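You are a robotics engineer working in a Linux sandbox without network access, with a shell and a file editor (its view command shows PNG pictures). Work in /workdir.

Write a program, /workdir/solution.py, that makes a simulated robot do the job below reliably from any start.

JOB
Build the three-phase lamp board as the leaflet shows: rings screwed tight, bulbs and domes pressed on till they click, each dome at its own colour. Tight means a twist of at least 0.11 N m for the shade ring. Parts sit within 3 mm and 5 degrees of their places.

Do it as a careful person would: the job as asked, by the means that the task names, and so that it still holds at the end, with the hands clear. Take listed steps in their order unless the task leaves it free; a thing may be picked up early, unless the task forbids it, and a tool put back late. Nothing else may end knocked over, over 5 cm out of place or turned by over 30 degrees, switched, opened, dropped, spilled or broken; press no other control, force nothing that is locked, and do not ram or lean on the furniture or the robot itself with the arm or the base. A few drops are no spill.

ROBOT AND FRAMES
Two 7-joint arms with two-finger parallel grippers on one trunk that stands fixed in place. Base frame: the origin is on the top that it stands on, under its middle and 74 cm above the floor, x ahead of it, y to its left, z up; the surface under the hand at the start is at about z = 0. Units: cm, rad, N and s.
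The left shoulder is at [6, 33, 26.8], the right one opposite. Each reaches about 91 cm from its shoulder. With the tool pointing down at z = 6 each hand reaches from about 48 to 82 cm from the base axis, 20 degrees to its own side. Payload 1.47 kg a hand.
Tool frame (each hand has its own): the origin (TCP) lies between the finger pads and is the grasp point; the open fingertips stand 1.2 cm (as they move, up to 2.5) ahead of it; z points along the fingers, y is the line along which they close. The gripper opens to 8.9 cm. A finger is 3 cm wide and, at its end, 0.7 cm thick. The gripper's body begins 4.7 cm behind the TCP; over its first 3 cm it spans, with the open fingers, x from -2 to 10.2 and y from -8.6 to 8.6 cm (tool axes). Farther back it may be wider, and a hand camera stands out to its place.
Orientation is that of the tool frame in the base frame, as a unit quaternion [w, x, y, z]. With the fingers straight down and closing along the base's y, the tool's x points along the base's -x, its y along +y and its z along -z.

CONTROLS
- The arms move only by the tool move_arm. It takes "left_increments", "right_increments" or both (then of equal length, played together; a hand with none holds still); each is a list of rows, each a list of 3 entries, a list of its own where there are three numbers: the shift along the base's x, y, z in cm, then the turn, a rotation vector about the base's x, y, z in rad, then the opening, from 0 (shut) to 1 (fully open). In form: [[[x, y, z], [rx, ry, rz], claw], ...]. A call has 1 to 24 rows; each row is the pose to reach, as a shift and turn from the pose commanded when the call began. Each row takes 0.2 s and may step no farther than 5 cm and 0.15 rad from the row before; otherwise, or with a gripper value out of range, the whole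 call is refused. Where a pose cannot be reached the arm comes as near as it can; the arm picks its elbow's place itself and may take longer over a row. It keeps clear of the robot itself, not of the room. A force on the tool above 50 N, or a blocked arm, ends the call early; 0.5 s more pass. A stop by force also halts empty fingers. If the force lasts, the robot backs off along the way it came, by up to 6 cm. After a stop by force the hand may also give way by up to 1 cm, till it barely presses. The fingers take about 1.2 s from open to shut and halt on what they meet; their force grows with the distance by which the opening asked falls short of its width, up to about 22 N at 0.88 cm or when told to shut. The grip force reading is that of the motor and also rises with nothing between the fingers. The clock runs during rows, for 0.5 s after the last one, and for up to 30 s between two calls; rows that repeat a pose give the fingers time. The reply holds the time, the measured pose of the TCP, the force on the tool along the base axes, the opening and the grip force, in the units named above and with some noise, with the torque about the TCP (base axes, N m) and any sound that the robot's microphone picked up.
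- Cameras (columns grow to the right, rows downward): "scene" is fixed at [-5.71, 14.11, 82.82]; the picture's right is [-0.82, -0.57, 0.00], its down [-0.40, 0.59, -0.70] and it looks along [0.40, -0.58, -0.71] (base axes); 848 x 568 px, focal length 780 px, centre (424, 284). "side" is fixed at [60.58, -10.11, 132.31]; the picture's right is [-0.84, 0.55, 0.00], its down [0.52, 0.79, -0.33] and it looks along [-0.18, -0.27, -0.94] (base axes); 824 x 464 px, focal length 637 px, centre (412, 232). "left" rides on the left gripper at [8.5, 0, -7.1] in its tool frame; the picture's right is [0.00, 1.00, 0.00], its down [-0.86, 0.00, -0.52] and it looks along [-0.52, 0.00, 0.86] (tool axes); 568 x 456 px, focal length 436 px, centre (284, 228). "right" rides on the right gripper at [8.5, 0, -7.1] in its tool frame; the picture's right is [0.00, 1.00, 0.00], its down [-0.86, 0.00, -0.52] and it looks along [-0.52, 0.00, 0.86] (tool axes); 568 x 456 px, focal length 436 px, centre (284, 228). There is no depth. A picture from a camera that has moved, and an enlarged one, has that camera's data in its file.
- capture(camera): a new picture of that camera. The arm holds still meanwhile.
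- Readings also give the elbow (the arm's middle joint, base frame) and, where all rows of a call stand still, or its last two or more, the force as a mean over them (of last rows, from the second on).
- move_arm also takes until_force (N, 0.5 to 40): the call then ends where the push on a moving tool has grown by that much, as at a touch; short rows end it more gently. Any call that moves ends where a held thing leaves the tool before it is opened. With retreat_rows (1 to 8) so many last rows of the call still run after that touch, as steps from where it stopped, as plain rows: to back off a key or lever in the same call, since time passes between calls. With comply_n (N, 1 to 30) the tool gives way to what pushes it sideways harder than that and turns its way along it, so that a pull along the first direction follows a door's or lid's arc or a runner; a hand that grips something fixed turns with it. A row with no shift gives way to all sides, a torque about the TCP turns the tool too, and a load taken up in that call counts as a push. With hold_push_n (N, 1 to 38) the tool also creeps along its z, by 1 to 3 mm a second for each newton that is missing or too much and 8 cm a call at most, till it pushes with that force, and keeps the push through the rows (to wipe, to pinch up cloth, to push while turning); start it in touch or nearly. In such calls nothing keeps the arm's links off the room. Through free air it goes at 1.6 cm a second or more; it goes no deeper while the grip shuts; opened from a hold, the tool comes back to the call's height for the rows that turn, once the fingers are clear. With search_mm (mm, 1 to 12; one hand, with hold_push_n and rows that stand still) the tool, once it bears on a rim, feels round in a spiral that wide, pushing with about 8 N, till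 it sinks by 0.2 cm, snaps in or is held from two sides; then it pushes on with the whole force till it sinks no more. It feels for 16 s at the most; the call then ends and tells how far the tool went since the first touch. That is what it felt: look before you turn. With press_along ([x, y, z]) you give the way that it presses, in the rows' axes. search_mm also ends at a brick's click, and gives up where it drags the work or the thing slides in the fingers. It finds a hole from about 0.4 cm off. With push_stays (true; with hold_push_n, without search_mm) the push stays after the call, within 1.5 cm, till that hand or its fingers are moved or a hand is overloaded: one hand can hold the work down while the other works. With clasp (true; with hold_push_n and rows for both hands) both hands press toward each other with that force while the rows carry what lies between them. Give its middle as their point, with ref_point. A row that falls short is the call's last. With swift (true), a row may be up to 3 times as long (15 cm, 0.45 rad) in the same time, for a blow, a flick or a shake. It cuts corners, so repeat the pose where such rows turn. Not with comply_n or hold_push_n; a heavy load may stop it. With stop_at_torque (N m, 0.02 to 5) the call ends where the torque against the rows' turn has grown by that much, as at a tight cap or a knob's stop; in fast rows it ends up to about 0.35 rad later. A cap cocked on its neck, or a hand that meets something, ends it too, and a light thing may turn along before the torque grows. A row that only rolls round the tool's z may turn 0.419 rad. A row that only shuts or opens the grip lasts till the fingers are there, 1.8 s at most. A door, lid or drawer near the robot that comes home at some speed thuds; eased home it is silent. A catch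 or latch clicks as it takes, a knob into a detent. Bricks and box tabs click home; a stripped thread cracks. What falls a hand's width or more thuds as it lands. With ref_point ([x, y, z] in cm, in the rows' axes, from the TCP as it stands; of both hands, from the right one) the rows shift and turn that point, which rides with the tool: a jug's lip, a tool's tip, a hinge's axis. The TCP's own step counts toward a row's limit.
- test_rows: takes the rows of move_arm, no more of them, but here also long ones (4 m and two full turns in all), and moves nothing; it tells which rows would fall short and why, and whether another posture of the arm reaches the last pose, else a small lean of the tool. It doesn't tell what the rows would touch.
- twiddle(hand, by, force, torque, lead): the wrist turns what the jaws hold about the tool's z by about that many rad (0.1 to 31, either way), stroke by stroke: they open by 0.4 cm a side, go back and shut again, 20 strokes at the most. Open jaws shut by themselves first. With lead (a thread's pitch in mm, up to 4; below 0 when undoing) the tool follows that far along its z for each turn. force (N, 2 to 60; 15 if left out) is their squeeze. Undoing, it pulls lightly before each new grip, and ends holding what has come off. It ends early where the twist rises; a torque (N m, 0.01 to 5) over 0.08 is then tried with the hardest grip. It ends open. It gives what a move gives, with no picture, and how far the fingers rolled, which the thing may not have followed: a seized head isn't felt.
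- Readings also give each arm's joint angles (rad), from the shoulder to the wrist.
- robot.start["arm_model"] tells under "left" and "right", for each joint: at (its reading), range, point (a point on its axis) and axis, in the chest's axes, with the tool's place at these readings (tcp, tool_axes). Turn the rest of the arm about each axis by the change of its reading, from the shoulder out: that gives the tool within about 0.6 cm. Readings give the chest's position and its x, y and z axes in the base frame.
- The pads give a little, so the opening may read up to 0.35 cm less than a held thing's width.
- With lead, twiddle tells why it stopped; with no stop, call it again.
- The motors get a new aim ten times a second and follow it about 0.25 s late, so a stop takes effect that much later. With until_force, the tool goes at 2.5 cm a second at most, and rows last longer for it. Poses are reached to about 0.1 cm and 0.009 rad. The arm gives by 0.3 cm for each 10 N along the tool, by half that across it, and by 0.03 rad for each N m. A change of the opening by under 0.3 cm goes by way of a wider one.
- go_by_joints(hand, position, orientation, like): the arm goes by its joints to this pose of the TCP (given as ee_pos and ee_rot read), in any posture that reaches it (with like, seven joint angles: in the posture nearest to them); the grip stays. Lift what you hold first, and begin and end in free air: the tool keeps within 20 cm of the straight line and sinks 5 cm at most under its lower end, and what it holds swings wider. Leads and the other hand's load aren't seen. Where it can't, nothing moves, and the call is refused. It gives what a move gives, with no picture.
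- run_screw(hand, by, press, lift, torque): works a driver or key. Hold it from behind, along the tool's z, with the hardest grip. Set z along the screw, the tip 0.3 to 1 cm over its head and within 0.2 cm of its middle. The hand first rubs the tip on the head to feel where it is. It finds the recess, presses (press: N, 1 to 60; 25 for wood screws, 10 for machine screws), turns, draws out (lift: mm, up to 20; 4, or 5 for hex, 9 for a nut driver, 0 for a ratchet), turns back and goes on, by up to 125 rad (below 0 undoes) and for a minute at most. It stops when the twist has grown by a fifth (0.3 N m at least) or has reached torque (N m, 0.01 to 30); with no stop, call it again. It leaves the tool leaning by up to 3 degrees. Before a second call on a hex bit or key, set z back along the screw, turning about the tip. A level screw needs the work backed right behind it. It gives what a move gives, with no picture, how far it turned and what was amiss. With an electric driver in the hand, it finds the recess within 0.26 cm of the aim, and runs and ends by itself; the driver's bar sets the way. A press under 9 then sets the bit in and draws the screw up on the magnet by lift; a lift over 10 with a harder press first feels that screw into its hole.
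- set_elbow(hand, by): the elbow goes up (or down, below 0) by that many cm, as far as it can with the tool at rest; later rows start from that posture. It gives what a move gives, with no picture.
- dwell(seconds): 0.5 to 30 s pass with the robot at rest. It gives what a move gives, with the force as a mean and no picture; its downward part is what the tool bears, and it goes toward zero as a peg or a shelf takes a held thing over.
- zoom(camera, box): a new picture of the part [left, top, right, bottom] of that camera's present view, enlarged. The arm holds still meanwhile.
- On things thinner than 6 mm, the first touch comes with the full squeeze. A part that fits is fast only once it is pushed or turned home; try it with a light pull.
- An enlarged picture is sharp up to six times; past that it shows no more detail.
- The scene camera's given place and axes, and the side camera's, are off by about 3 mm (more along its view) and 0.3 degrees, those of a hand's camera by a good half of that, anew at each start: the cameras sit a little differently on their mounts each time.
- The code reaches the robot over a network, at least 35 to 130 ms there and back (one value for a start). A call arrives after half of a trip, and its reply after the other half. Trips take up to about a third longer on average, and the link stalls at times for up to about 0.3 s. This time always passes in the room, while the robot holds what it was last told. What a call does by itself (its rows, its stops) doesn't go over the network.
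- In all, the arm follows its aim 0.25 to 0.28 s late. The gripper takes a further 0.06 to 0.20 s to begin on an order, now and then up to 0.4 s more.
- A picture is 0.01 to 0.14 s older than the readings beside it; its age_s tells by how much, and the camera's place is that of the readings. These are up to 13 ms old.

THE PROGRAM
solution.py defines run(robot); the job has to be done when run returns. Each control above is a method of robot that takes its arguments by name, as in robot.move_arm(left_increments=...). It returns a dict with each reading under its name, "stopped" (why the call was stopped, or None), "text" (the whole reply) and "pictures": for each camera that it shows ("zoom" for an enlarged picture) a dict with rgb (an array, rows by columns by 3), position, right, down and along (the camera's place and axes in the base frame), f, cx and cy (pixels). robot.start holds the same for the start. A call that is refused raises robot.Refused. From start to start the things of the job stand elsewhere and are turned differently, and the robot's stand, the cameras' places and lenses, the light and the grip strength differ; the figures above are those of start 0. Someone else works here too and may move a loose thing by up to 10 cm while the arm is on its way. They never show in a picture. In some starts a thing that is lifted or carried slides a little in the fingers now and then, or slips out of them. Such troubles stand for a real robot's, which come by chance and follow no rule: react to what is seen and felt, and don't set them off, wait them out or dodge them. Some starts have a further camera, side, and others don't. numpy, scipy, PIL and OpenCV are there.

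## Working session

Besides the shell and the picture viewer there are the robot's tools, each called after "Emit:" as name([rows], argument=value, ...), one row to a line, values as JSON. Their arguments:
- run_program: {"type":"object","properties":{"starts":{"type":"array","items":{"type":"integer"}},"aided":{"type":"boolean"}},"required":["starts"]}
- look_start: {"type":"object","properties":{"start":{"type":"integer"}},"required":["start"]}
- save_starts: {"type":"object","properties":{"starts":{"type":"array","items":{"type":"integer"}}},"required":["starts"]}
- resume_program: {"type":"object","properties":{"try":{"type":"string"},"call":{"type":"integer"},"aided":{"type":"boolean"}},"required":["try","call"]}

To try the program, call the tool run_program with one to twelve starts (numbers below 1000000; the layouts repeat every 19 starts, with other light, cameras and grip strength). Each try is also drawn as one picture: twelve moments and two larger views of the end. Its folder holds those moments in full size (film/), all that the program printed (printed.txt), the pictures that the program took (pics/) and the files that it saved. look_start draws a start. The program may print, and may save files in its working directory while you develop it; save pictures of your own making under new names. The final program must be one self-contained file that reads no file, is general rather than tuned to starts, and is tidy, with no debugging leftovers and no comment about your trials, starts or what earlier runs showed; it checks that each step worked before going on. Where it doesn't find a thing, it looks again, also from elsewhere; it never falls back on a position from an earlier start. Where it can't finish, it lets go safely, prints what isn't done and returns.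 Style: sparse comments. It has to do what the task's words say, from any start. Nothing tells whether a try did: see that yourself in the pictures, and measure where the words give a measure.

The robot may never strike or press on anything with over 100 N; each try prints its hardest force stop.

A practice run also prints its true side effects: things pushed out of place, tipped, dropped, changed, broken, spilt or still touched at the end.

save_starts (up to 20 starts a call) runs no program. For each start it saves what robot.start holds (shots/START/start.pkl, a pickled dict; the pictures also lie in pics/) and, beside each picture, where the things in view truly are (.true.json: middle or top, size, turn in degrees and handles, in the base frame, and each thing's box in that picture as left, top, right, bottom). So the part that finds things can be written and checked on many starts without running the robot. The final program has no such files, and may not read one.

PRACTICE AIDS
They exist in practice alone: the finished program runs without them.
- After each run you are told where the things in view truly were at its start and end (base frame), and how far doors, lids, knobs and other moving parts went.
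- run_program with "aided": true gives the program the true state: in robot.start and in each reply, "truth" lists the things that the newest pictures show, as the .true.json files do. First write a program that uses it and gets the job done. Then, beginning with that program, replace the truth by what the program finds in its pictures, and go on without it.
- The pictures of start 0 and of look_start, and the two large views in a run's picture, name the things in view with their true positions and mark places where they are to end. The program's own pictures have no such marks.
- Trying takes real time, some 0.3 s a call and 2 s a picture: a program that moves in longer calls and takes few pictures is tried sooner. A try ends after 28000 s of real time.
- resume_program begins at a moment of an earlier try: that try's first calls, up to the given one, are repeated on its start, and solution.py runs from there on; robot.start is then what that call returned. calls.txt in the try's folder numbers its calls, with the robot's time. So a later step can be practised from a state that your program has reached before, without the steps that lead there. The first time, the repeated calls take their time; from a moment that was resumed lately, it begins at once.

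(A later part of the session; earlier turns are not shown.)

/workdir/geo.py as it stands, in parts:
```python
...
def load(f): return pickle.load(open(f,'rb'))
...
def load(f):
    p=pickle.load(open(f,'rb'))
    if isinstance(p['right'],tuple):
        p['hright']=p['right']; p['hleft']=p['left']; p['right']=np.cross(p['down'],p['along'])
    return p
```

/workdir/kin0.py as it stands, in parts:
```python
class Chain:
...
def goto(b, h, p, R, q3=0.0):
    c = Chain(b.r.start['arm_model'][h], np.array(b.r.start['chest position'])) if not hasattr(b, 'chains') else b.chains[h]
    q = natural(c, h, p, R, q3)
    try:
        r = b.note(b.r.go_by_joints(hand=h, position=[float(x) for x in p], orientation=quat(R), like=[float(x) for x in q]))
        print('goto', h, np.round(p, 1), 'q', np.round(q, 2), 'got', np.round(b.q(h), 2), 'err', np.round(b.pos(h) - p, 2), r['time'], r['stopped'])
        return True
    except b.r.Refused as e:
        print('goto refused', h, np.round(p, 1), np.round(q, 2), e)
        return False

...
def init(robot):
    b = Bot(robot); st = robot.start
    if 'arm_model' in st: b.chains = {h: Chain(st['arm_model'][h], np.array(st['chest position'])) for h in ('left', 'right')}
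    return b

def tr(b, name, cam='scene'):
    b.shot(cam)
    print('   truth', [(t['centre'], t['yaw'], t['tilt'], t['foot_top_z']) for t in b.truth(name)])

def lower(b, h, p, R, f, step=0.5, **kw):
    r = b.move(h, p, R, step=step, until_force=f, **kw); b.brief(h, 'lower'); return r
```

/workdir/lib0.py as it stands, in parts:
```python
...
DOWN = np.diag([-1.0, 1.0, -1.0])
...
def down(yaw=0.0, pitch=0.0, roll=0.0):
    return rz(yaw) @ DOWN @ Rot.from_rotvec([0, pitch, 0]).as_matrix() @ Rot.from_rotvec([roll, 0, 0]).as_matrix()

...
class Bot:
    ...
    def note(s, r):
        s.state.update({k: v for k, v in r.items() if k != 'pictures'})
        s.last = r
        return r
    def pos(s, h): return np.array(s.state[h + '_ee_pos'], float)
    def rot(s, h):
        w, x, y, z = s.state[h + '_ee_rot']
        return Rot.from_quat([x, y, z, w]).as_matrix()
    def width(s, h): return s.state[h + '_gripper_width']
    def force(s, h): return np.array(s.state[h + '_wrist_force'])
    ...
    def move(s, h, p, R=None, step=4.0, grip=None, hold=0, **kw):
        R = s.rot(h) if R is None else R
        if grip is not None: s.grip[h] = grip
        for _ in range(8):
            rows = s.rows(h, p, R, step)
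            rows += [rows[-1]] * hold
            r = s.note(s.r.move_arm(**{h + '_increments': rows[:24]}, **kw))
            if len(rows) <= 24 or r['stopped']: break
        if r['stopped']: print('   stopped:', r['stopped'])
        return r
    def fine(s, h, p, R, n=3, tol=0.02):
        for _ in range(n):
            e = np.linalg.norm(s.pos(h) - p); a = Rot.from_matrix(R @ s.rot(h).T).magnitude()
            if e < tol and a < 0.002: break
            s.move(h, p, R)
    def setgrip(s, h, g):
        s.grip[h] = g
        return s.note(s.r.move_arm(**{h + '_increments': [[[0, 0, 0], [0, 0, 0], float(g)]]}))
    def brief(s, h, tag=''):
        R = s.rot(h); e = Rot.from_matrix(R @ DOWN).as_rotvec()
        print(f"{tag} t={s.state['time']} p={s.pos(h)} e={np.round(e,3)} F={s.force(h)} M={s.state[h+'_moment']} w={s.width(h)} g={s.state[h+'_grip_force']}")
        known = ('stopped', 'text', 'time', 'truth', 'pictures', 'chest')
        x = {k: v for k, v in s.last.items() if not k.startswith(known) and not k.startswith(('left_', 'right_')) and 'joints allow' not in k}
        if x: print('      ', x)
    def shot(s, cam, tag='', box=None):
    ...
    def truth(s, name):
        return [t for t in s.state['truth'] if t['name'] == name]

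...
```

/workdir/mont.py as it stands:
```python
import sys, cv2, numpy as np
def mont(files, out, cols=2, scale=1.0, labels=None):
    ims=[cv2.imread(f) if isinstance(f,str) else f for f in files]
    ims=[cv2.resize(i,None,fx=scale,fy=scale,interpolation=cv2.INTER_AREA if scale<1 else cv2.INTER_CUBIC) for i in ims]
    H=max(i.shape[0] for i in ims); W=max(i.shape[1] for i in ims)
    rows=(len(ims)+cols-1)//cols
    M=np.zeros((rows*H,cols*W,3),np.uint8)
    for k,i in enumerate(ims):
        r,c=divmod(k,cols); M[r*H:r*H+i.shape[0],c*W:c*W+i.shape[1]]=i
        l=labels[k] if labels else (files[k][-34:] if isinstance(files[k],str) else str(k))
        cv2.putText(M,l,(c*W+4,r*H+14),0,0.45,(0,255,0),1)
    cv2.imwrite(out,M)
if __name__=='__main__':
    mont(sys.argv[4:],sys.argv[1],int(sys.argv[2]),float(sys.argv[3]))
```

View /workdir/v/a.png

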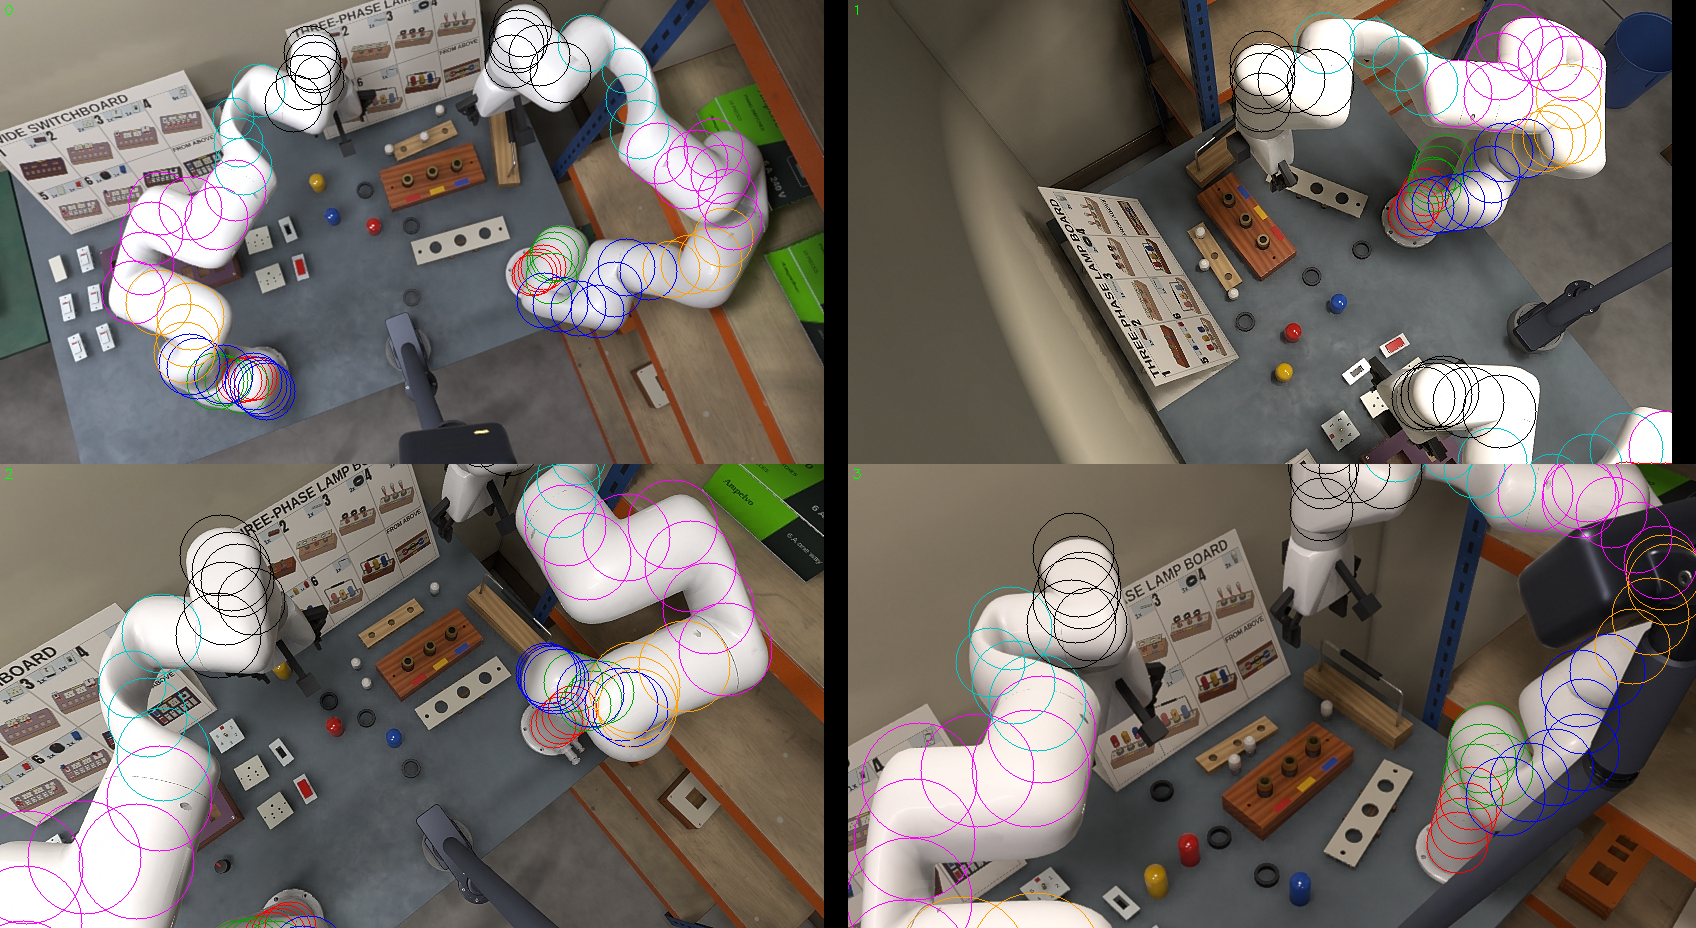

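```bash
cd /workdir; python3 - <<'E'
s=open('lib0.py').read()
s=s.replace("if r['stopped']: print('   stopped:', r['stopped'])","if r['stopped']: print('   stopped:', r['stopped'][:90])\n        if r['stopped'] and 'blocked' in r['stopped']: raise SystemExit")
open('lib0.py','w').write(s)
E
cat > exp.py <<'E'
def run(robot):
    b = init(robot); h = 'left'; sc = robot.start['pictures']['scene']
    goto(b, 'right', [45, -38, 45], down(-0.5))
    B = np.array([35.08, -22.03, 0]); by = np.radians(-93.7); u = np.array([np.cos(by), np.sin(by), 0])
    P = np.array([19.7, -18.5, 0]); R = down(np.radians(93))
    goto(b, h, P + [0, 0, 14], R); b.setgrip(h, 0.85)
    b.move(h, P + [0, 0, 3.15], R); b.fine(h, P + [0, 0, 3.15], R); b.brief(h)
    b.setgrip(h, 0); b.brief(h, 'shut'); b.shot(h, 'plate_grip')
    b.move(h, P + [0, 0, 11], R); b.brief(h, 'lifted'); b.note(robot.dwell(seconds=1)); b.brief(h)
    R = down(by + np.pi)
    b.move(h, B + [0, 0, 10], R); b.fine(h, B + [0, 0, 10], R); b.brief(h); tr(b, 'front plate', h); b.shot(h, 'plate_over')
    b.shot('right', 's_plate_over')
    lower(b, h, B + [0, 0, 5], R, 4, 0.4)
    b.shot(h, 'plate_on'); tr(b, 'front plate', h)
    b.setgrip(h, 0.8); b.move(h, B + [0, 0, 14], R); tr(b, 'front plate', h); tr(b, 'lamp board', h); b.shot(h, 'plate_done')
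    # ring
    P = np.array([28.1, -1.8, 0]); R = down(0.3)
    goto(b, h, P + [0, 0, 12], R); b.setgrip(h, 0.62)
    b.move(h, P + [0, 0, 2.65], R); b.fine(h, P + [0, 0, 2.65], R); b.brief(h)
    b.setgrip(h, 0); b.brief(h, 'shut'); b.shot(h, 'ring_grip')
    b.move(h, P + [0, 0, 12], R); b.brief(h, 'lifted')
    H = B - 6 * u
    b.move(h, H + [0, 0, 10.4], R); b.fine(h, H + [0, 0, 10.4], R); b.shot(h, 'ring_over'); tr(b, 'shade ring', h)
    lower(b, h, H + [0, 0, 6], R, 4, 0.3); b.shot(h, 'ring_on'); tr(b, 'shade ring', h)
    r = b.note(robot.twiddle(hand=h, by=3.0, lead=2, force=15)); b.brief(h, 'twiddle'); print(r['stopped']); tr(b, 'shade ring', h);  tr(b, 'lamp board', h)
    r = b.note(robot.twiddle(hand=h, by=6.28, lead=2, force=15)); b.brief(h, 'twiddle'); print(r['stopped']); tr(b, 'shade ring', h);  tr(b, 'lamp board', h)
    b.shot(h, 'ring_turned')
E
cat lib0.py kin0.py exp.py > solution.py
```

```text
(no output)
```

Emit:
run_program(starts=[3], aided=true)

```text
start 3: the program ran to its end; ended at 100 s after 51 calls; force stops 0; side effects: none; picture: runs/007_start3/film.png
truly, at the start (base frame, cm): lamp board middle [35.1, -22.0, 3.5], turned -94.0 degrees; front plate middle [19.7, -18.5, 1.4], turned -87.0 degrees; guard bow middle [34.2, -40.5, 6.6], turned -10.0 degrees; shade ring middle [12.5, -7.6, 0.6], turned -9.0 degrees; push-in bulb middle [50.7, -12.7, 2.3], turned -117.0 degrees; red lamp dome middle [40.2, 8.6, 2.9], turned 128.0 degrees; shade ring middle [28.1, -1.8, 0.6], turned 53.0 degrees; push-in bulb middle [50.5, -18.1, 2.3], turned -95.0 degrees; yellow lamp dome middle [55.0, 8.1, 2.9], turned -153.0 degrees; shade ring middle [46.1, 1.2, 0.6], turned -117.0 degrees; push-in bulb middle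 [43.2, -22.2, 2.3], turned 180.0 degrees; blue lamp dome middle [22.3, 5.1, 2.9], turned -99.0 degrees; guard stand middle [34.2, -40.5, 1.8], turned -10.0 degrees; lamp board leaflet middle [63.4, -19.5, 13.3], turned -90.0 degrees; bulb block middle [45.6, -17.3, 0.7], turned -85.0 degrees; fan regulator middle [45.0, 24.3, 2.0], turned -90.0 degrees
truly, at the end (base frame, cm): lamp board middle [30.0, -18.9, 3.5], turned -156.0 degrees; front plate middle [30.0, -18.8, 4.2], turned -156.0 degrees; guard bow middle [34.2, -40.5, 6.6], turned -10.0 degrees; shade ring middle [12.5, -7.6, 0.6], turned -9.0 degrees; push-in bulb middle [50.7, -12.7, 2.3], turned -117.0 degrees; red lamp dome middle [40.2, 8.6, 2.9], turned 128.0 degrees; shade ring middle [35.5, -16.5, 5.4], turned -114.0 degrees; push-in bulb middle [50.5, -18.1, 2.3], turned -95.0 degrees; yellow lamp dome middle [55.0, 8.1, 2.9], turned -153.0 degrees; shade ring middle [46.1, 1.2, 0.6], turned -117.0 degrees; push-in bulb middle [43.2, -22.2, 2.3], turned 180.0 degrees; blue lamp dome middle [22.3, 5.1, 2.9], turned -99.0 degrees; bulb block middle [45.6, -17.3, 0.7], turned -85.0 degrees; plate rest middle [17.2, -15.0, 0.6], turned -66.0 degrees; guard stand middle [34.2, -40.5, 1.8], turned -10.0 degrees; lamp board leaflet middle [63.4, -19.5, 13.3], turned -90.0 degrees
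 11.03] e=[0.    0.004 1.627] F=[-0.2 -0.5  0. ] M=[-0.01, 0.01, 0.03] w=5.59 g=27.1
 t=20.2 p=[ 19.82 -18.74  11.04] e=[0.    0.004 1.627] F=[ 0.1 -0.9 -1.1] M=[0.01, 0.02, 0.0] w=5.59 g=27.8
 t=24.0 p=[ 35.06 -22.07  10.1 ] e=[-0.002 -0.007  1.507] F=[-0.3 -0.4 -0.8] M=[-0.02, -0.03, -0.02] w=5.59 g=27.8
   truth [([35.1, -22.0, 8.4], -94.0, 0, [8.1, 8.6])]
   stopped: stopped in row 12 (left hand): the force on the tool changed by as much as was asked; the 
lower t=27.4 p=[ 35.05 -21.97   6.19] e=[-0.002  0.002  1.507] F=[1.  0.8 0.3] M=[0.06, 0.04, 0.02] w=5.59 g=27.6
   truth [([35.0, -21.9, 4.5], -94.0, 0, [4.2, 4.7])]
   truth [([35.0, -21.9, 4.2], -94.0, 0, [4.0, 4.4])]
   truth [([35.1, -22.0, 3.5], -94.0, 0, [0.0, 7.0])]
goto left [28.1 -1.8 12. ] q [ 1.01 -0.03  0.    2.41 -0.    0.76 -1.84] got [ 0.96 -0.03  0.05  2.42  0.    0.75 -1.84] err [-0.02  0.04 -0.01] 32.4 None
 t=37.3 p=[28.06 -1.76  2.68] e=[-0.004  0.006  0.297] F=[ 0.1 -1.2  0. ] M=[0.0, 0.01, -0.02] w=5.53 g=0.0
shut t=39.2 p=[28.09 -1.76  2.69] e=[-0.004  0.006  0.299] F=[-0.8  0.2  0.3] M=[-0.02, 0.03, -0.01] w=3.96 g=27.1
lifted t=40.5 p=[28.12 -1.98 12.17] e=[0.    0.    0.297] F=[ 0.1  0.1 -1.2] M=[-0.02, 0.02, -0.02] w=3.96 g=27.7
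   truth [([12.5, -7.6, 0.6], -9.0, 0, [0.0, 1.2]), ([35.6, -16.1, 8.3], 53.0, 1, [7.7, 9.0]), ([46.1, 1.2, 0.6], -117.0, 0, [0.0, 1.2])]
   stopped: stopped in row 8 (left hand): the force on the tool changed by as much as was asked; the c
lower t=47.0 p=[ 35.45 -16.19   8.34] e=[-0.002 -0.006  0.297] F=[-0.4  0.4  1.3] M=[0.03, 0.01, 0.0] w=3.96 g=27.5
   truth [([12.5, -7.6, 0.6], -9.0, 0, [0.0, 1.2]), ([35.5, -16.2, 6.3], 53.0, 0, [5.7, 6.9]), ([46.1, 1.2, 0.6], -117.0, 0, [0.0, 1.2])]
twiddle t=69.9 p=[ 35.47 -16.06   8.58] e=[ 0.002  0.    -0.609] F=[0.4 0.  0. ] M=[0.01, 0.0, -0.01] w=5.93 g=0.0
       {'fingers rolled': 3.002, 'strokes': 2}
None
   truth [([12.5, -7.6, 0.6], -9.0, 0, [0.0, 1.2]), ([35.7, -16.3, 5.4], -65.0, 0, [4.8, 6.0]), ([46.1, 1.2, 0.6], -117.0, 0, [0.0, 1.2])]
   truth [([33.9, -22.0, 3.5], -107.0, 0, [0.0, 7.0])]
twiddle t=99.5 p=[ 35.48 -16.06   8.54] e=[0.005 0.    1.745] F=[0.3 0.6 1. ] M=[0.01, 0.0, 0.02] w=3.69 g=0.1
       {'fingers rolled': 0.576, 'strokes': 4}
it turns too hard, or the strokes slip, at about 0.30 N m
   truth [([12.5, -7.6, 0.6], -9.0, 0, [0.0, 1.2]), ([35.5, -16.5, 5.4], -114.0, 0, [4.8, 6.0]), ([46.1, 1.2, 0.6], -117.0, 0, [0.0, 1.2])]
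   truth [([30.0, -18.9, 3.5], -156.0, 0, [0.0, 7.0])]
```

```bash
cd /workdir; sed -n 26,46p runs/007_start3/calls.txt | tr '\n' ';'; head -4 runs/007_start3/printed.txt; cd runs/007_start3;  python3 ../../mont.py ../../v/a.png 3 1 plate_grip.png plate_over.png plate_done.png ring_grip.png ring_over.png ring_on.png
```

```text
26 30.1 s capture;27 32.4 s go_by_joints;28 33.6 s move_arm;29 34.8 s move_arm;30 35.6 s move_arm;31 36.5 s move_arm;32 37.3 s move_arm;33 39.2 s move_arm;34 39.3 s capture;35 40.5 s move_arm;36 42.1 s move_arm;37 42.9 s move_arm;38 43.7 s move_arm;39 44.5 s move_arm;40 44.6 s capture;41 44.7 s capture;42 47.0 s move_arm;43 47.1 s capture;44 47.2 s capture;45 69.9 s twiddle;46 70.0 s capture;goto right [ 45 -38  45] q [-0.13 -0.21  0.    1.62 -0.    1.73 -2.77] got [-0.13 -0.2   0.    1.61  0.    1.74 -2.77] err [ 0.   -0.01  0.  ] 7.1 None
goto left [ 19.7 -18.5  14. ] q [ 1.31  0.3   0.    1.92  0.    0.92 -0.21] got [ 1.23  0.3   0.09  1.92 -0.03  0.93 -0.19] err [-0.02  0.02  0.  ] 10.6 None
 t=15.4 p=[ 19.68 -18.55   3.14] e=[ 0.    -0.009  1.619] F=[ 0.1 -1.1 -0.2] M=[0.01, -0.02, 0.0] w=7.61 g=0.1
shut t=17.3 p=[ 19.68 -18.59   3.14] e=[-0.004 -0.007  1.619] F=[-0.5  0.2  0. ] M=[0.0, 0.0, 0.04] w=5.59 g=27.6
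```

View /workdir/v/a.png

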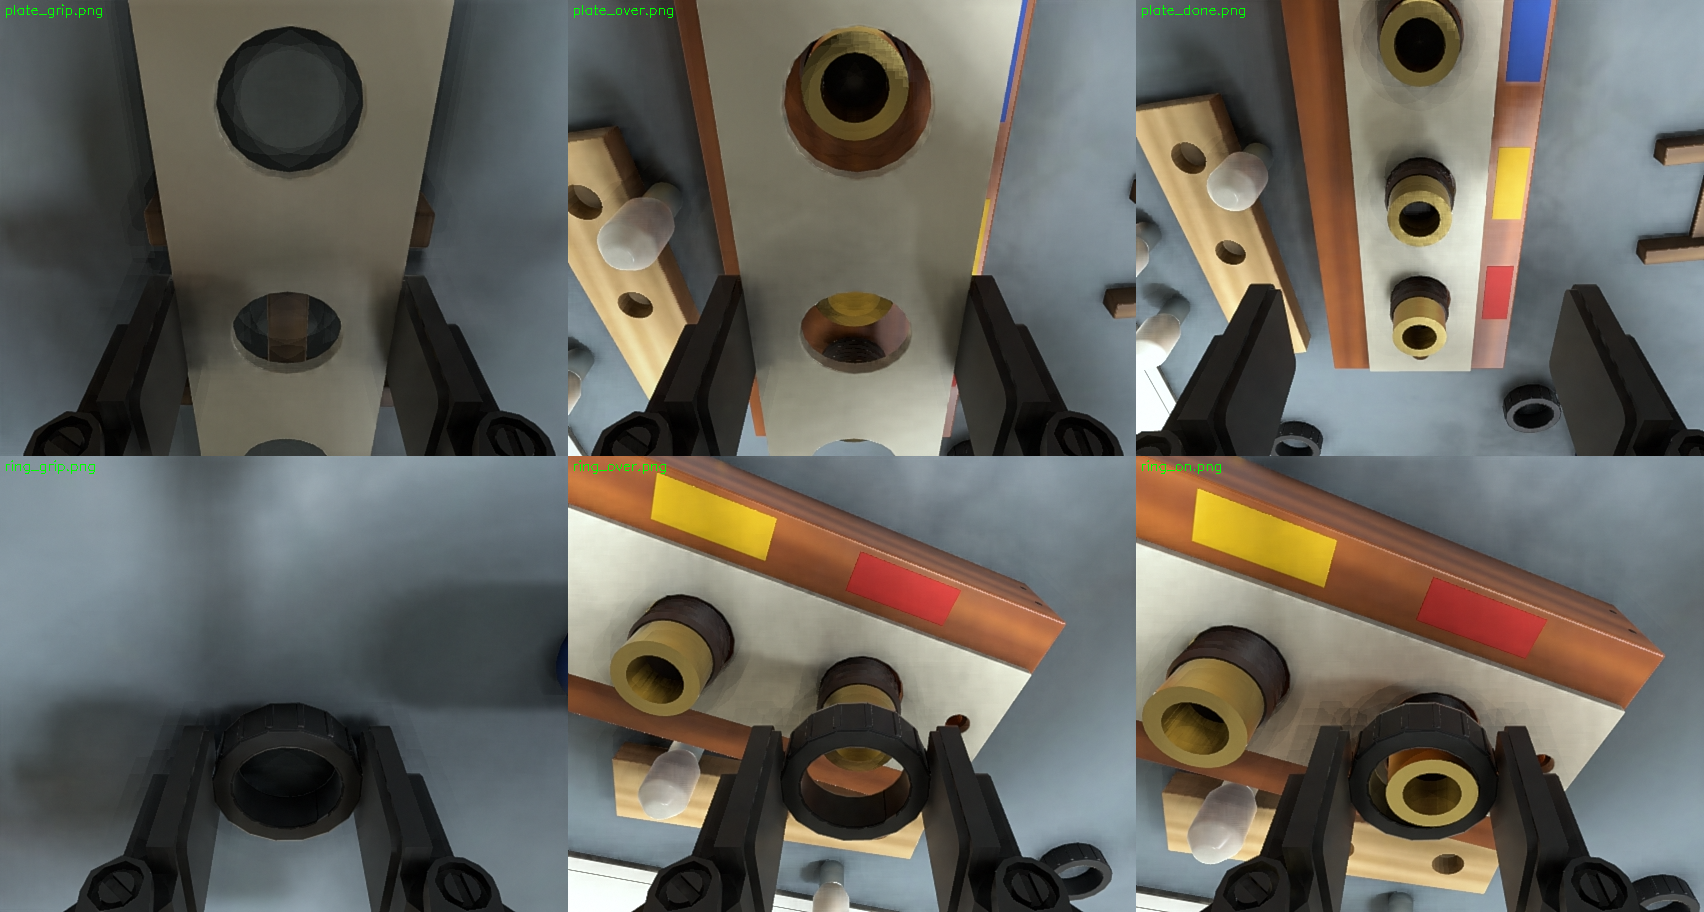

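```bash
cd /workdir; python3 - <<'E'
import pickle
st=pickle.load(open('shots/3/start.pkl','rb'))
s=open('kin0.py').read()
s=s.replace("    if 'arm_model' in st: b.chains = {h: Chain(st['arm_model'][h], np.array(st['chest position'])) for h in ('left', 'right')}","    b.chains = {h: Chain(st.get('arm_model', MODEL)[h], np.array(st['chest position'])) for h in ('left', 'right')}")
s+="\nMODEL = "+repr(st['arm_model'])+"\nB = np.array([35.08, -22.03, 0]); by = np.radians(-93.7); u = np.array([np.cos(by), np.sin(by), 0])\n"
open('kin0.py','w').write(s)
E
cat > exp.py <<'E'
def still(b, h, n=2, g=None, **kw):
    if g is not None: b.grip[h] = g
    return b.note(b.r.move_arm(**{h + '_increments': [[[0, 0, 0], [0, 0, 0], b.grip[h]]] * n}, **kw))
def ring(b, h):
    b.shot(h); print('   ring', [(t['centre'], t['yaw'], t['tilt'], t['foot_top_z']) for t in b.truth('shade ring') if t['centre'][2] > 2], [(t['centre'], t['yaw']) for t in b.truth('lamp board')])
def run(robot):
    b = init(robot); h = 'left'; R = down(0.3); H = B - 6 * u
    b.grip['right'] = 1
    lower(b, h, H + [0, 0, 6], R, 3, 0.3); ring(b, h)
    r = still(b, h, 2, hold_push_n=6, search_mm=3); b.brief(h, 'search'); print(r['stopped']); ring(b, h)
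    for k in range(14):
        p = b.pos(h); R0 = b.rot(h)
        rows = [[[0, 0, 0], [0, 0, -0.2 * i], 0] for i in range(1, 9)]
        r = b.note(robot.move_arm(left_increments=rows, hold_push_n=5, stop_at_torque=0.14)); b.brief(h, 'turn'); print(r['stopped']); ring(b, h)
        if r['stopped']: break
        b.setgrip(h, 0.54)
        rows = [[[0, 0, 0], [0, 0, 0.4 * i], 0.54] for i in range(1, 5)]
        b.note(robot.move_arm(left_increments=rows)); b.setgrip(h, 0); b.brief(h, 'regrip')
    b.note(robot.dwell(seconds=1)); b.brief(h, 'dwell')
E
cat lib0.py kin0.py exp.py > solution.py
```

```text
(no output)
```

Emit:
resume_program(try="007_start3", call=39, aided=true)

```text
start 3: the program ran to its end; ended at 71 s after 17 calls; force stops 0; side effects: pl plate is still touched; pl ring is still touched; picture: runs/008_start3/film.png
truly, at the start (base frame, cm): lamp board middle [35.1, -22.0, 3.5], turned -94.0 degrees; front plate middle [19.7, -18.5, 1.4], turned -87.0 degrees; guard bow middle [34.2, -40.5, 6.6], turned -10.0 degrees; shade ring middle [12.5, -7.6, 0.6], turned -9.0 degrees; push-in bulb middle [50.7, -12.7, 2.3], turned -117.0 degrees; red lamp dome middle [40.2, 8.6, 2.9], turned 128.0 degrees; shade ring middle [28.1, -1.8, 0.6], turned 53.0 degrees; push-in bulb middle [50.5, -18.1, 2.3], turned -95.0 degrees; yellow lamp dome middle [55.0, 8.1, 2.9], turned -153.0 degrees; shade ring middle [46.1, 1.2, 0.6], turned -117.0 degrees; push-in bulb middle [43.2, -22.2, 2.3], turned 180.0 degrees; blue lamp dome middle [22.3, 5.1, 2.9], turned -99.0 degrees; guard stand middle [34.2, -40.5, 1.8], turned -10.0 degrees; lamp board leaflet middle [63.4, -19.5, 13.3], turned -90.0 degrees; bulb block middle [45.6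, -17.3, 0.7], turned -85.0 degrees; fan regulator middle [45.0, 24.3, 2.0], turned -90.0 degrees
truly, at the end (base frame, cm): lamp board middle [35.1, -21.9, 3.5], turned -95.0 degrees; front plate middle [35.2, -21.8, 4.2], turned -94.0 degrees; guard bow middle [34.2, -40.5, 6.6], turned -10.0 degrees; shade ring middle [12.5, -7.6, 0.6], turned -9.0 degrees; push-in bulb middle [50.7, -12.7, 2.3], turned -117.0 degrees; red lamp dome middle [40.2, 8.6, 2.9], turned 128.0 degrees; shade ring middle [35.6, -15.9, 5.3], turned -132.0 degrees; push-in bulb middle [50.5, -18.1, 2.3], turned -95.0 degrees; yellow lamp dome middle [55.0, 8.1, 2.9], turned -153.0 degrees; shade ring middle [46.1, 1.2, 0.6], turned -117.0 degrees; push-in bulb middle [43.2, -22.2, 2.3], turned 180.0 degrees; blue lamp dome middle [22.3, 5.1, 2.9], turned -99.0 degrees; bulb block middle [45.6, -17.3, 0.7], turned -85.0 degrees; plate rest middle [19.7, -18.5, 0.6], turned -87.0 degrees; guard stand middle [34.2, -40.5, 1.8], turned -10.0 degrees; lamp board leaflet middle [63.4, -19.5, 13.3], turned -90.0 degrees
   stopped: stopped in row 9 (left hand): the force on the tool changed by as much as was asked; the c
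lower t=46.5 p=[ 35.43 -16.21   8.41] e=[-0.002 -0.004  0.299] F=[0.7 0.6 1.3] M=[0.0, 0.03, 0.01] w=3.95 g=27.2
   ring [([35.4, -16.2, 6.3], 53.0, 1, [5.7, 6.9])] [([35.1, -22.0, 3.5], -94.0)]
search t=51.9 p=[ 35.65 -15.89   7.53] e=[-0.002  0.     0.301] F=[-1.2  0.  -0.4] M=[0.01, 0.0, 0.03] w=3.95 g=26.8
       {'the left tool went since the first touch': [0.09, 0.33, -0.9]}
stopped in row 2 (left hand): it sank and bears again, or is held from two sides; the commanded pose is now the measured one
   ring [([35.7, -15.9, 5.4], 53.0, 0, [4.8, 6.0])] [([35.2, -21.9, 3.5], -94.0)]
turn t=54.3 p=[ 35.62 -15.86   7.43] e=[ 0.002  0.    -1.303] F=[-1.9  2.6  4.4] M=[0.04, -0.06, 0.02] w=3.95 g=26.6
None
   ring [([35.6, -15.9, 5.4], -38.0, 0, [4.7, 6.0])] [([35.2, -21.9, 3.5], -94.0)]
regrip t=60.4 p=[ 35.76 -15.88   7.15] e=[-0.002  0.     0.303] F=[-0.1 -0.7 -0.8] M=[0.0, 0.0, 0.0] w=4.0 g=27.0
turn t=62.6 p=[ 35.67 -16.04   7.11] e=[-0.004 -0.002 -1.3  ] F=[-2.1  1.6  5.3] M=[0.12, 0.07, 0.0] w=3.96 g=27.0
None
   ring [([35.6, -15.9, 5.3], -130.0, 0, [4.7, 5.9])] [([35.2, -21.9, 3.5], -94.0)]
regrip t=67.9 p=[ 35.81 -15.87   6.8 ] e=[0.    0.    0.307] F=[-1.   1.4  5.6] M=[0.01, 0.06, -0.04] w=3.98 g=26.3
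turn t=68.8 p=[ 35.74 -15.87   6.81] e=[0.    0.    0.273] F=[-2.2  0.1  2.6] M=[-0.03, 0.01, -0.03] w=3.98 g=26.1
stopped in row 2 (left hand): the torque grew by the amount asked; the commanded pose is now the measured one
   ring [([35.6, -15.9, 5.3], -132.0, 0, [4.7, 5.9])] [([35.1, -21.9, 3.5], -94.0)]
dwell t=70.5 p=[ 35.79 -15.87   6.81] e=[0.    0.    0.273] F=[-2.   1.1  1. ] M=[-0.02, 0.07, 0.01] w=3.98 g=26.7
```

```bash
cd /workdir; cat >> kin0.py <<'E'
def still(b, h, n=2, g=None, **kw):
    if g is not None: b.grip[h] = g
    return b.note(b.r.move_arm(**{h + '_increments': [[[0, 0, 0], [0, 0, 0], b.grip[h]]] * n}, **kw))
def see(b, h, name='shade ring', z=2):
    b.shot(h); print('   ', name, [(t['centre'], t['yaw'], t['tilt'], t['foot_top_z']) for t in b.truth(name) if t['centre'][2] > z], [(t['centre'], t['yaw']) for t in b.truth('lamp board')])
E
cat > exp.py <<'E'
def run(robot):
    b = init(robot); h = 'left'; R = down(0.3); H = B - 6 * u
    b.grip['right'] = 1
    lower(b, h, H + [0, 0, 6], R, 3, 0.3)
    r = still(b, h, 2, hold_push_n=6, search_mm=3); b.brief(h, 'search'); see(b, h)
    H = b.pos(h) * [1, 1, 0]
    for k in range(6):
        b.setgrip(h, 0.55); b.move(h, H + [0, 0, 7.3], down(0.3)); b.move(h, H + [0, 0, 7.3], down(0.3)); b.setgrip(h, 0); b.brief(h, 'regrip')
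        rows = [[[0, 0, -0.2 * 0.15 * i / 6.28], [0, 0, -0.15 * i], 0] for i in range(1, 21)]
        if k == 0:
            b.setgrip(h, 0.55); goto(b, h, H + [0, 0, 7.3], down(1.5)); b.setgrip(h, 0); b.brief(h, 'regrip')
        r = b.note(robot.move_arm(left_increments=rows, stop_at_torque=0.08)); b.brief(h, 'turn'); print(r['stopped']); see(b, h)
        if r['stopped']: break
        b.setgrip(h, 0.55)
        b.note(robot.move_arm(left_increments=[[[0, 0, 0], [0, 0, 0.3 * i], 0.55] for i in range(1, 7 if k == 0 else 11)]))
    b.note(robot.dwell(seconds=1)); b.brief(h, 'dwell')
    for k in range(10):
        b.note(robot.move_arm(left_increments=[[[0, 0, 0], [0, 0, -0.04], 0]] * 4)); b.brief(h, 'step'); 
        if k % 2: see(b, h)
E
cat lib0.py kin0.py exp.py > solution.py
```

```text
(no output)
```

Emit:
resume_program(try="007_start3", call=39, aided=true)

```text
start 3: the program ran to its end; ended at 153 s after 68 calls; force stops 0; side effects: pl ring is still touched; picture: runs/009_start3/film.png
truly, at the start (base frame, cm): lamp board middle [35.1, -22.0, 3.5], turned -94.0 degrees; front plate middle [19.7, -18.5, 1.4], turned -87.0 degrees; guard bow middle [34.2, -40.5, 6.6], turned -10.0 degrees; shade ring middle [12.5, -7.6, 0.6], turned -9.0 degrees; push-in bulb middle [50.7, -12.7, 2.3], turned -117.0 degrees; red lamp dome middle [40.2, 8.6, 2.9], turned 128.0 degrees; shade ring middle [28.1, -1.8, 0.6], turned 53.0 degrees; push-in bulb middle [50.5, -18.1, 2.3], turned -95.0 degrees; yellow lamp dome middle [55.0, 8.1, 2.9], turned -153.0 degrees; shade ring middle [46.1, 1.2, 0.6], turned -117.0 degrees; push-in bulb middle [43.2, -22.2, 2.3], turned 180.0 degrees; blue lamp dome middle [22.3, 5.1, 2.9], turned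 -99.0 degrees; guard stand middle [34.2, -40.5, 1.8], turned -10.0 degrees; lamp board leaflet middle [63.4, -19.5, 13.3], turned -90.0 degrees; bulb block middle [45.6, -17.3, 0.7], turned -85.0 degrees; fan regulator middle [45.0, 24.3, 2.0], turned -90.0 degrees
truly, at the end (base frame, cm): lamp board middle [34.7, -22.4, 3.5], turned -95.0 degrees; front plate middle [34.7, -22.3, 4.2], turned -95.0 degrees; guard bow middle [34.2, -40.5, 6.6], turned -10.0 degrees; shade ring middle [12.5, -7.6, 0.6], turned -9.0 degrees; push-in bulb middle [50.7, -12.7, 2.3], turned -117.0 degrees; red lamp dome middle [40.2, 8.6, 2.9], turned 128.0 degrees; shade ring middle [35.3, -16.4, 5.0], turned 39.0 degrees; push-in bulb middle [50.5, -18.1, 2.3], turned -95.0 degrees; yellow lamp dome middle [55.0, 8.1, 2.9], turned -153.0 degrees; shade ring middle [46.1, 1.2, 0.6], turned -117.0 degrees; push-in bulb middle [43.2, -22.2, 2.3], turned 180.0 degrees; blue lamp dome middle [22.3, 5.1, 2.9], turned -99.0 degrees; bulb block middle [45.6, -17.3, 0.7], turned -85.0 degrees; plate rest middle [19.7, -18.5, 0.6], turned -87.0 degrees; guard stand middle [34.2, -40.5, 1.8], turned -10.0 degrees; lamp board leaflet middle [63.4, -19.5, 13.3], turned -90.0 degrees
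3.5], -93.0)]
regrip t=133.1 p=[ 35.02 -16.57   7.36] e=[ 0.008 -0.002  0.301] F=[-0.2  0.3  2.4] M=[0.02, 0.01, 0.01] w=3.88 g=27.2
turn t=136.4 p=[ 35.07 -16.62   7.29] e=[ 0.004 -0.004 -1.463] F=[0.  0.3 2. ] M=[-0.06, 0.09, -0.1] w=3.88 g=26.7
       {'left hand out of reach, approached as far as the arm can': 'row 14 (row 14: joint 7 at its end (1 is at the shoulder); short by 0.0 cm and 0.122 rad)'}
stopped in row 14 (left hand): the torque grew by the amount asked; the commanded pose is now the measured one
    shade ring [([35.1, -16.6, 5.0], 51.0, 0, [4.4, 5.6])] [([34.7, -22.6, 3.5], -93.0)]
dwell t=138.1 p=[ 35.07 -16.62   7.29] e=[ 0.004 -0.004 -1.46 ] F=[0.2 0.1 0.8] M=[-0.05, 0.01, -0.01] w=3.88 g=27.1
step t=139.5 p=[ 35.15 -16.65   7.29] e=[ 0.002 -0.002 -1.499] F=[0.5 0.  0.7] M=[-0.1, 0.14, 0.06] w=3.88 g=26.8
step t=140.9 p=[ 35.16 -16.65   7.28] e=[ 0.002 -0.002 -1.54 ] F=[0.9 0.  0.2] M=[0.11, -0.09, 0.07] w=3.88 g=26.2
    shade ring [([35.2, -16.6, 5.0], 46.0, 0, [4.4, 5.6])] [([34.8, -22.6, 3.5], -94.0)]
step t=142.4 p=[ 35.11 -16.62   7.28] e=[-0.    -0.004 -1.574] F=[ 2.7  0.4 -0.6] M=[-0.11, 0.11, 0.1] w=3.88 g=26.4
step t=143.8 p=[ 35.09 -16.59   7.28] e=[-0.    -0.004 -1.613] F=[0.5 0.5 0.6] M=[-0.04, 0.15, 0.17] w=3.88 g=26.9
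    shade ring [([35.1, -16.6, 5.0], 42.0, 0, [4.4, 5.6])] [([34.6, -22.6, 3.5], -94.0)]
step t=145.3 p=[ 35.11 -16.58   7.28] e=[ 0.002 -0.004 -1.657] F=[ 0.1  0.1 -0.1] M=[-0.08, 0.06, 0.26] w=3.83 g=27.0
step t=146.7 p=[ 35.22 -16.41   7.28] e=[-0.    -0.007 -1.67 ] F=[-1.2 -1.5  0.2] M=[-0.06, 0.17, -0.01] w=3.83 g=26.6
       {'left hand out of reach, approached as far as the arm can': 'row 4 (row 4: joint 7 at its end (1 is at the shoulder); short by 0.3 cm and 0.035 rad)'}
    shade ring [([35.2, -16.4, 5.0], 39.0, 0, [4.4, 5.6])] [([34.7, -22.4, 3.5], -95.0)]
step t=148.2 p=[ 35.29 -16.37   7.26] e=[-0.    -0.002 -1.67 ] F=[-0.3 -1.2 -0.3] M=[0.02, -0.16, -0.14] w=3.83 g=26.7
step t=149.6 p=[ 35.29 -16.37   7.26] e=[-0.    -0.005 -1.668] F=[-0.6 -1.  -0.1] M=[0.11, 0.07, -0.09] w=3.83 g=26.4
    shade ring [([35.3, -16.4, 5.0], 39.0, 0, [4.4, 5.6])] [([34.7, -22.4, 3.5], -95.0)]
step t=151.1 p=[ 35.29 -16.37   7.26] e=[-0.    -0.002 -1.668] F=[-0.3 -0.5  0.3] M=[-0.01, 0.1, -0.05] w=3.83 g=26.8
step t=152.5 p=[ 35.29 -16.37   7.26] e=[-0.    -0.005 -1.668] F=[ 0.6 -0.8  0.7] M=[0.01, 0.14, 0.06] w=3.83 g=26.4
    shade ring [([35.3, -16.4, 5.0], 39.0, 0, [4.4, 5.6])] [([34.7, -22.4, 3.5], -95.0)]
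```

```bash
cd /workdir; head -30 runs/009_start3/printed.txt | cut -c1-200; cat runs/009_start3/calls.txt | tr '\n' ';'
```

```text
   stopped: stopped in row 9 (left hand): the force on the tool changed by as much as was asked; the c
lower t=46.5 p=[ 35.48 -16.21   8.41] e=[ 0.    -0.004  0.299] F=[0.7 0.9 1.4] M=[0.0, 0.03, 0.01] w=3.95 g=27.2
search t=57.6 p=[ 35.03 -16.57   7.51] e=[-0.002 -0.004  0.299] F=[-0.1  0.2  0.5] M=[0.01, -0.02, -0.03] w=3.95 g=26.5
       {'the left tool went since the first touch': [-0.48, -0.31, -0.9]}
    shade ring [([35.0, -16.6, 5.4], 53.0, 0, [4.8, 6.0])] [([34.8, -22.6, 3.5], -93.0)]
regrip t=62.5 p=[ 35.13 -16.55   7.25] e=[-0.002  0.006  0.301] F=[ 0.1 -0.6  0.4] M=[0.01, 0.01, -0.01] w=3.99 g=26.7
goto left [ 35.  -16.6   7.3] q [ 1.04  0.53  0.    1.78  0.    0.83 -0.6 ] got [ 1.02  0.53  0.02  1.78 -0.02  0.83 -0.59] err [0.02 0.01 0.01] 65.8 None
regrip t=67.5 p=[ 35.04 -16.57   7.31] e=[0.    0.    1.501] F=[ 0.  -0.1  0.3] M=[0.03, 0.0, 0.01] w=3.97 g=26.9
turn t=72.3 p=[ 34.97 -16.56   7.21] e=[ 0.002 -0.002 -1.501] F=[-2.3  2.4  2.4] M=[-0.03, -0.04, -0.02] w=3.97 g=26.9
None
    shade ring [([35.0, -16.6, 5.3], -119.0, 0, [4.7, 5.9])] [([34.7, -22.6, 3.5], -93.0)]
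regrip t=79.4 p=[ 35.07 -16.56   7.33] e=[0.    0.    0.299] F=[ 0.1 -0.2  0.3] M=[0.0, 0.01, 0.0] w=3.89 g=28.6
turn t=82.9 p=[ 35.13 -16.39   7.25] e=[-0.005  0.002 -1.674] F=[-0.4 -0.6  2. ] M=[-0.03, 0.09, -0.01] w=3.89 g=27.6
       {'left hand out of reach, approached as far as the arm can': 'row 14 (row 14: joint 7 at its end (1 is at the shoulder); short by 0.1 cm and 0.122 rad)'}
None
    shade ring [([35.1, -16.3, 5.2], 128.0, 0, [4.6, 5.8])] [([34.8, -22.3, 3.5], -93.0)]
regrip t=92.6 p=[ 35.09 -16.56   7.19] e=[ 0.004 -0.006  0.299] F=[ 1.1  0.7 -0.2] M=[-0.02, 0.03, 0.03] w=3.96 g=26.8
turn t=96.0 p=[ 35.09 -16.5    7.16] e=[-0.002 -0.007 -1.668] F=[ 0.7 -1.1 -0.5] M=[0.02, -0.01, 0.02] w=3.96 g=27.2
       {'left hand out of reach, approached as far as the arm can': 'row 14 (row 14: joint 7 at its end (1 is at the shoulder); short by 0.0 cm and 0.14 rad)'}
None
    shade ring [([35.1, -16.6, 5.2], 16.0, 0, [4.6, 5.8])] [([34.7, -22.6, 3.5], -93.0)]
regrip t=105.3 p=[ 35.06 -16.61   7.34] e=[0.    0.004 0.301] F=[-0.3 -0.5  0.1] M=[0.01, -0.02, 0.0] w=3.99 g=27.0
turn t=108.8 p=[ 35.04 -16.57   7.27] e=[-0.002  0.002 -1.67 ] F=[1.4 0.3 2.7] M=[0.0, 0.01, 0.02] w=3.99 g=27.3
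       {'left hand out of reach, approached as far as the arm can': 'row 14 (row 14: joint 7 at its end (1 is at the shoulder); short by 0.0 cm and 0.14 rad)'}
None
    shade ring [([35.0, -16.6, 5.1], -97.0, 0, [4.5, 5.7])] [([34.7, -22.6, 3.5], -93.0)]
regrip t=118.4 p=[ 35.   -16.55   7.34] e=[-0.002  0.     0.305] F=[-0.6  1.1  0.2] M=[0.03, 0.0, 0.01] w=3.95 g=27.2
turn t=122.6 p=[ 35.04 -16.51   7.31] e=[-0.     0.007 -1.668] F=[-0.9 -0.6 -1.6] M=[0.0, -0.02, 0.02] w=3.95 g=26.8
       {'left hand out of reach, approached as far as the arm can': 'row 14 (row 14: joint 7 at its end (1 is at the shoulder); short by 0.1 cm and 0.122 rad)'}
None
1 7.1 s go_by_joints;2 10.6 s go_by_joints;3 11.8 s move_arm;4 13.0 s move_arm;5 13.8 s move_arm;6 14.6 s move_arm;7 15.4 s move_arm;8 17.3 s move_arm;9 17.4 s capture;10 18.6 s move_arm;11 20.2 s dwell;12 21.6 s move_arm;13 22.4 s move_arm;14 23.2 s move_arm;15 24.0 s move_arm;16 24.1 s capture;17 24.2 s capture;18 24.4 s capture;19 27.4 s move_arm;20 27.5 s capture;21 27.6 s capture;22 28.8 s move_arm;23 29.8 s move_arm;24 29.9 s capture;25 30.0 s capture;26 30.1 s capture;27 32.4 s go_by_joints;28 33.6 s move_arm;29 34.8 s move_arm;30 35.6 s move_arm;31 36.5 s move_arm;32 37.3 s move_arm;33 39.2 s move_arm;34 39.3 s capture;35 40.5 s move_arm;36 42.1 s move_arm;37 42.9 s move_arm;38 43.7 s move_arm;39 44.2 s move_arm;40 46.5 s move_arm;41 57.6 s move_arm;42 57.7 s capture;43 58.9 s move_arm;44 59.7 s move_arm;45 60.5 s move_arm;46 62.5 s move_arm;47 63.6 s move_arm;48 65.8 s go_by_joints;49 67.5 s move_arm;50 72.3 s move_arm;51 72.4 s capture;52 73.6 s move_arm;53 75.5 s move_arm;54 76.3 s move_arm;55 77.2 s move_arm;56 78.0 s move_arm;57 79.4 s move_arm;58 82.9 s move_arm;59 83.0 s capture;60 84.2 s move_arm;61 86.9 s move_arm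;62 87.8 s move_arm;63 90.0 s move_arm;64 90.8 s move_arm;65 92.6 s move_arm;66 96.0 s move_arm;67 96.1 s capture;68 97.1 s move_arm;69 99.7 s move_arm;70 100.5 s move_arm;71 102.7 s move_arm;72 103.5 s move_arm;73 105.3 s move_arm;74 108.8 s move_arm;75 108.8 s capture;76 110.0 s move_arm;77 112.7 s move_arm;78 113.5 s move_arm;79 115.7 s move_arm;80 116.5 s move_arm;81 118.4 s move_arm;82 122.6 s move_arm;83 122.7 s capture;84 125.0 s move_arm;85 127.6 s move_arm;86 128.4 s move_arm;87 130.6 s move_arm;88 131.4 s move_arm;89 133.1 s move_arm;90 136.4 s move_arm;91 136.5 s capture;92 138.1 s dwell;93 139.5 s move_arm;94 140.9 s move_arm;95 141.0 s capture;96 142.4 s move_arm;97 143.8 s move_arm;98 143.9 s capture;99 145.3 s move_arm;100 146.7 s move_arm;101 146.8 s capture;102 148.2 s move_arm;103 149.6 s move_arm;104 149.7 s capture;105 151.1 s move_arm;106 152.5 s move_arm;107 152.6 s capture;
```

```bash
cd /workdir; cat > exp.py <<'E'
def run(robot):
    b = init(robot); h = 'left'
    b.grip['right'] = 1
    H = np.array([35.03, -16.57, 0])
    b.setgrip(h, 0.55); goto(b, h, H + [0, 0, 7.3], down(2.0)); b.setgrip(h, 0); b.brief(h, 'regrip'); see(b, h)
    rows = [[[0, 0, -0.2 * 0.15 * i / 6.28], [0, 0, -0.15 * i], 0] for i in range(1, 11)]
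    r = b.note(robot.move_arm(left_increments=rows, stop_at_torque=0.08)); b.brief(h, 'turn'); print(r['stopped']); see(b, h)
    for k in range(16):
        b.note(robot.move_arm(left_increments=[[[0, 0, 0], [0, 0, -0.04], 0]] * 3)); m1 = b.state['left_moment']
        b.note(robot.dwell(seconds=1)); m2 = b.state['left_moment']
        b.shot(h); t = [t for t in b.truth('shade ring') if t['centre'][2] > 2][0]; bd = b.truth('lamp board')[0]
        print(k, np.round(Rot.from_matrix(b.rot(h) @ DOWN).as_rotvec()[2], 3), m1, m2, b.force(h), b.width(h), t['yaw'], bd['yaw'], t['yaw'] - bd['yaw'], r.get('sound'))
    print(b.last['text'])
E
cat lib0.py kin0.py exp.py > solution.py
```

```text
(no output)
```

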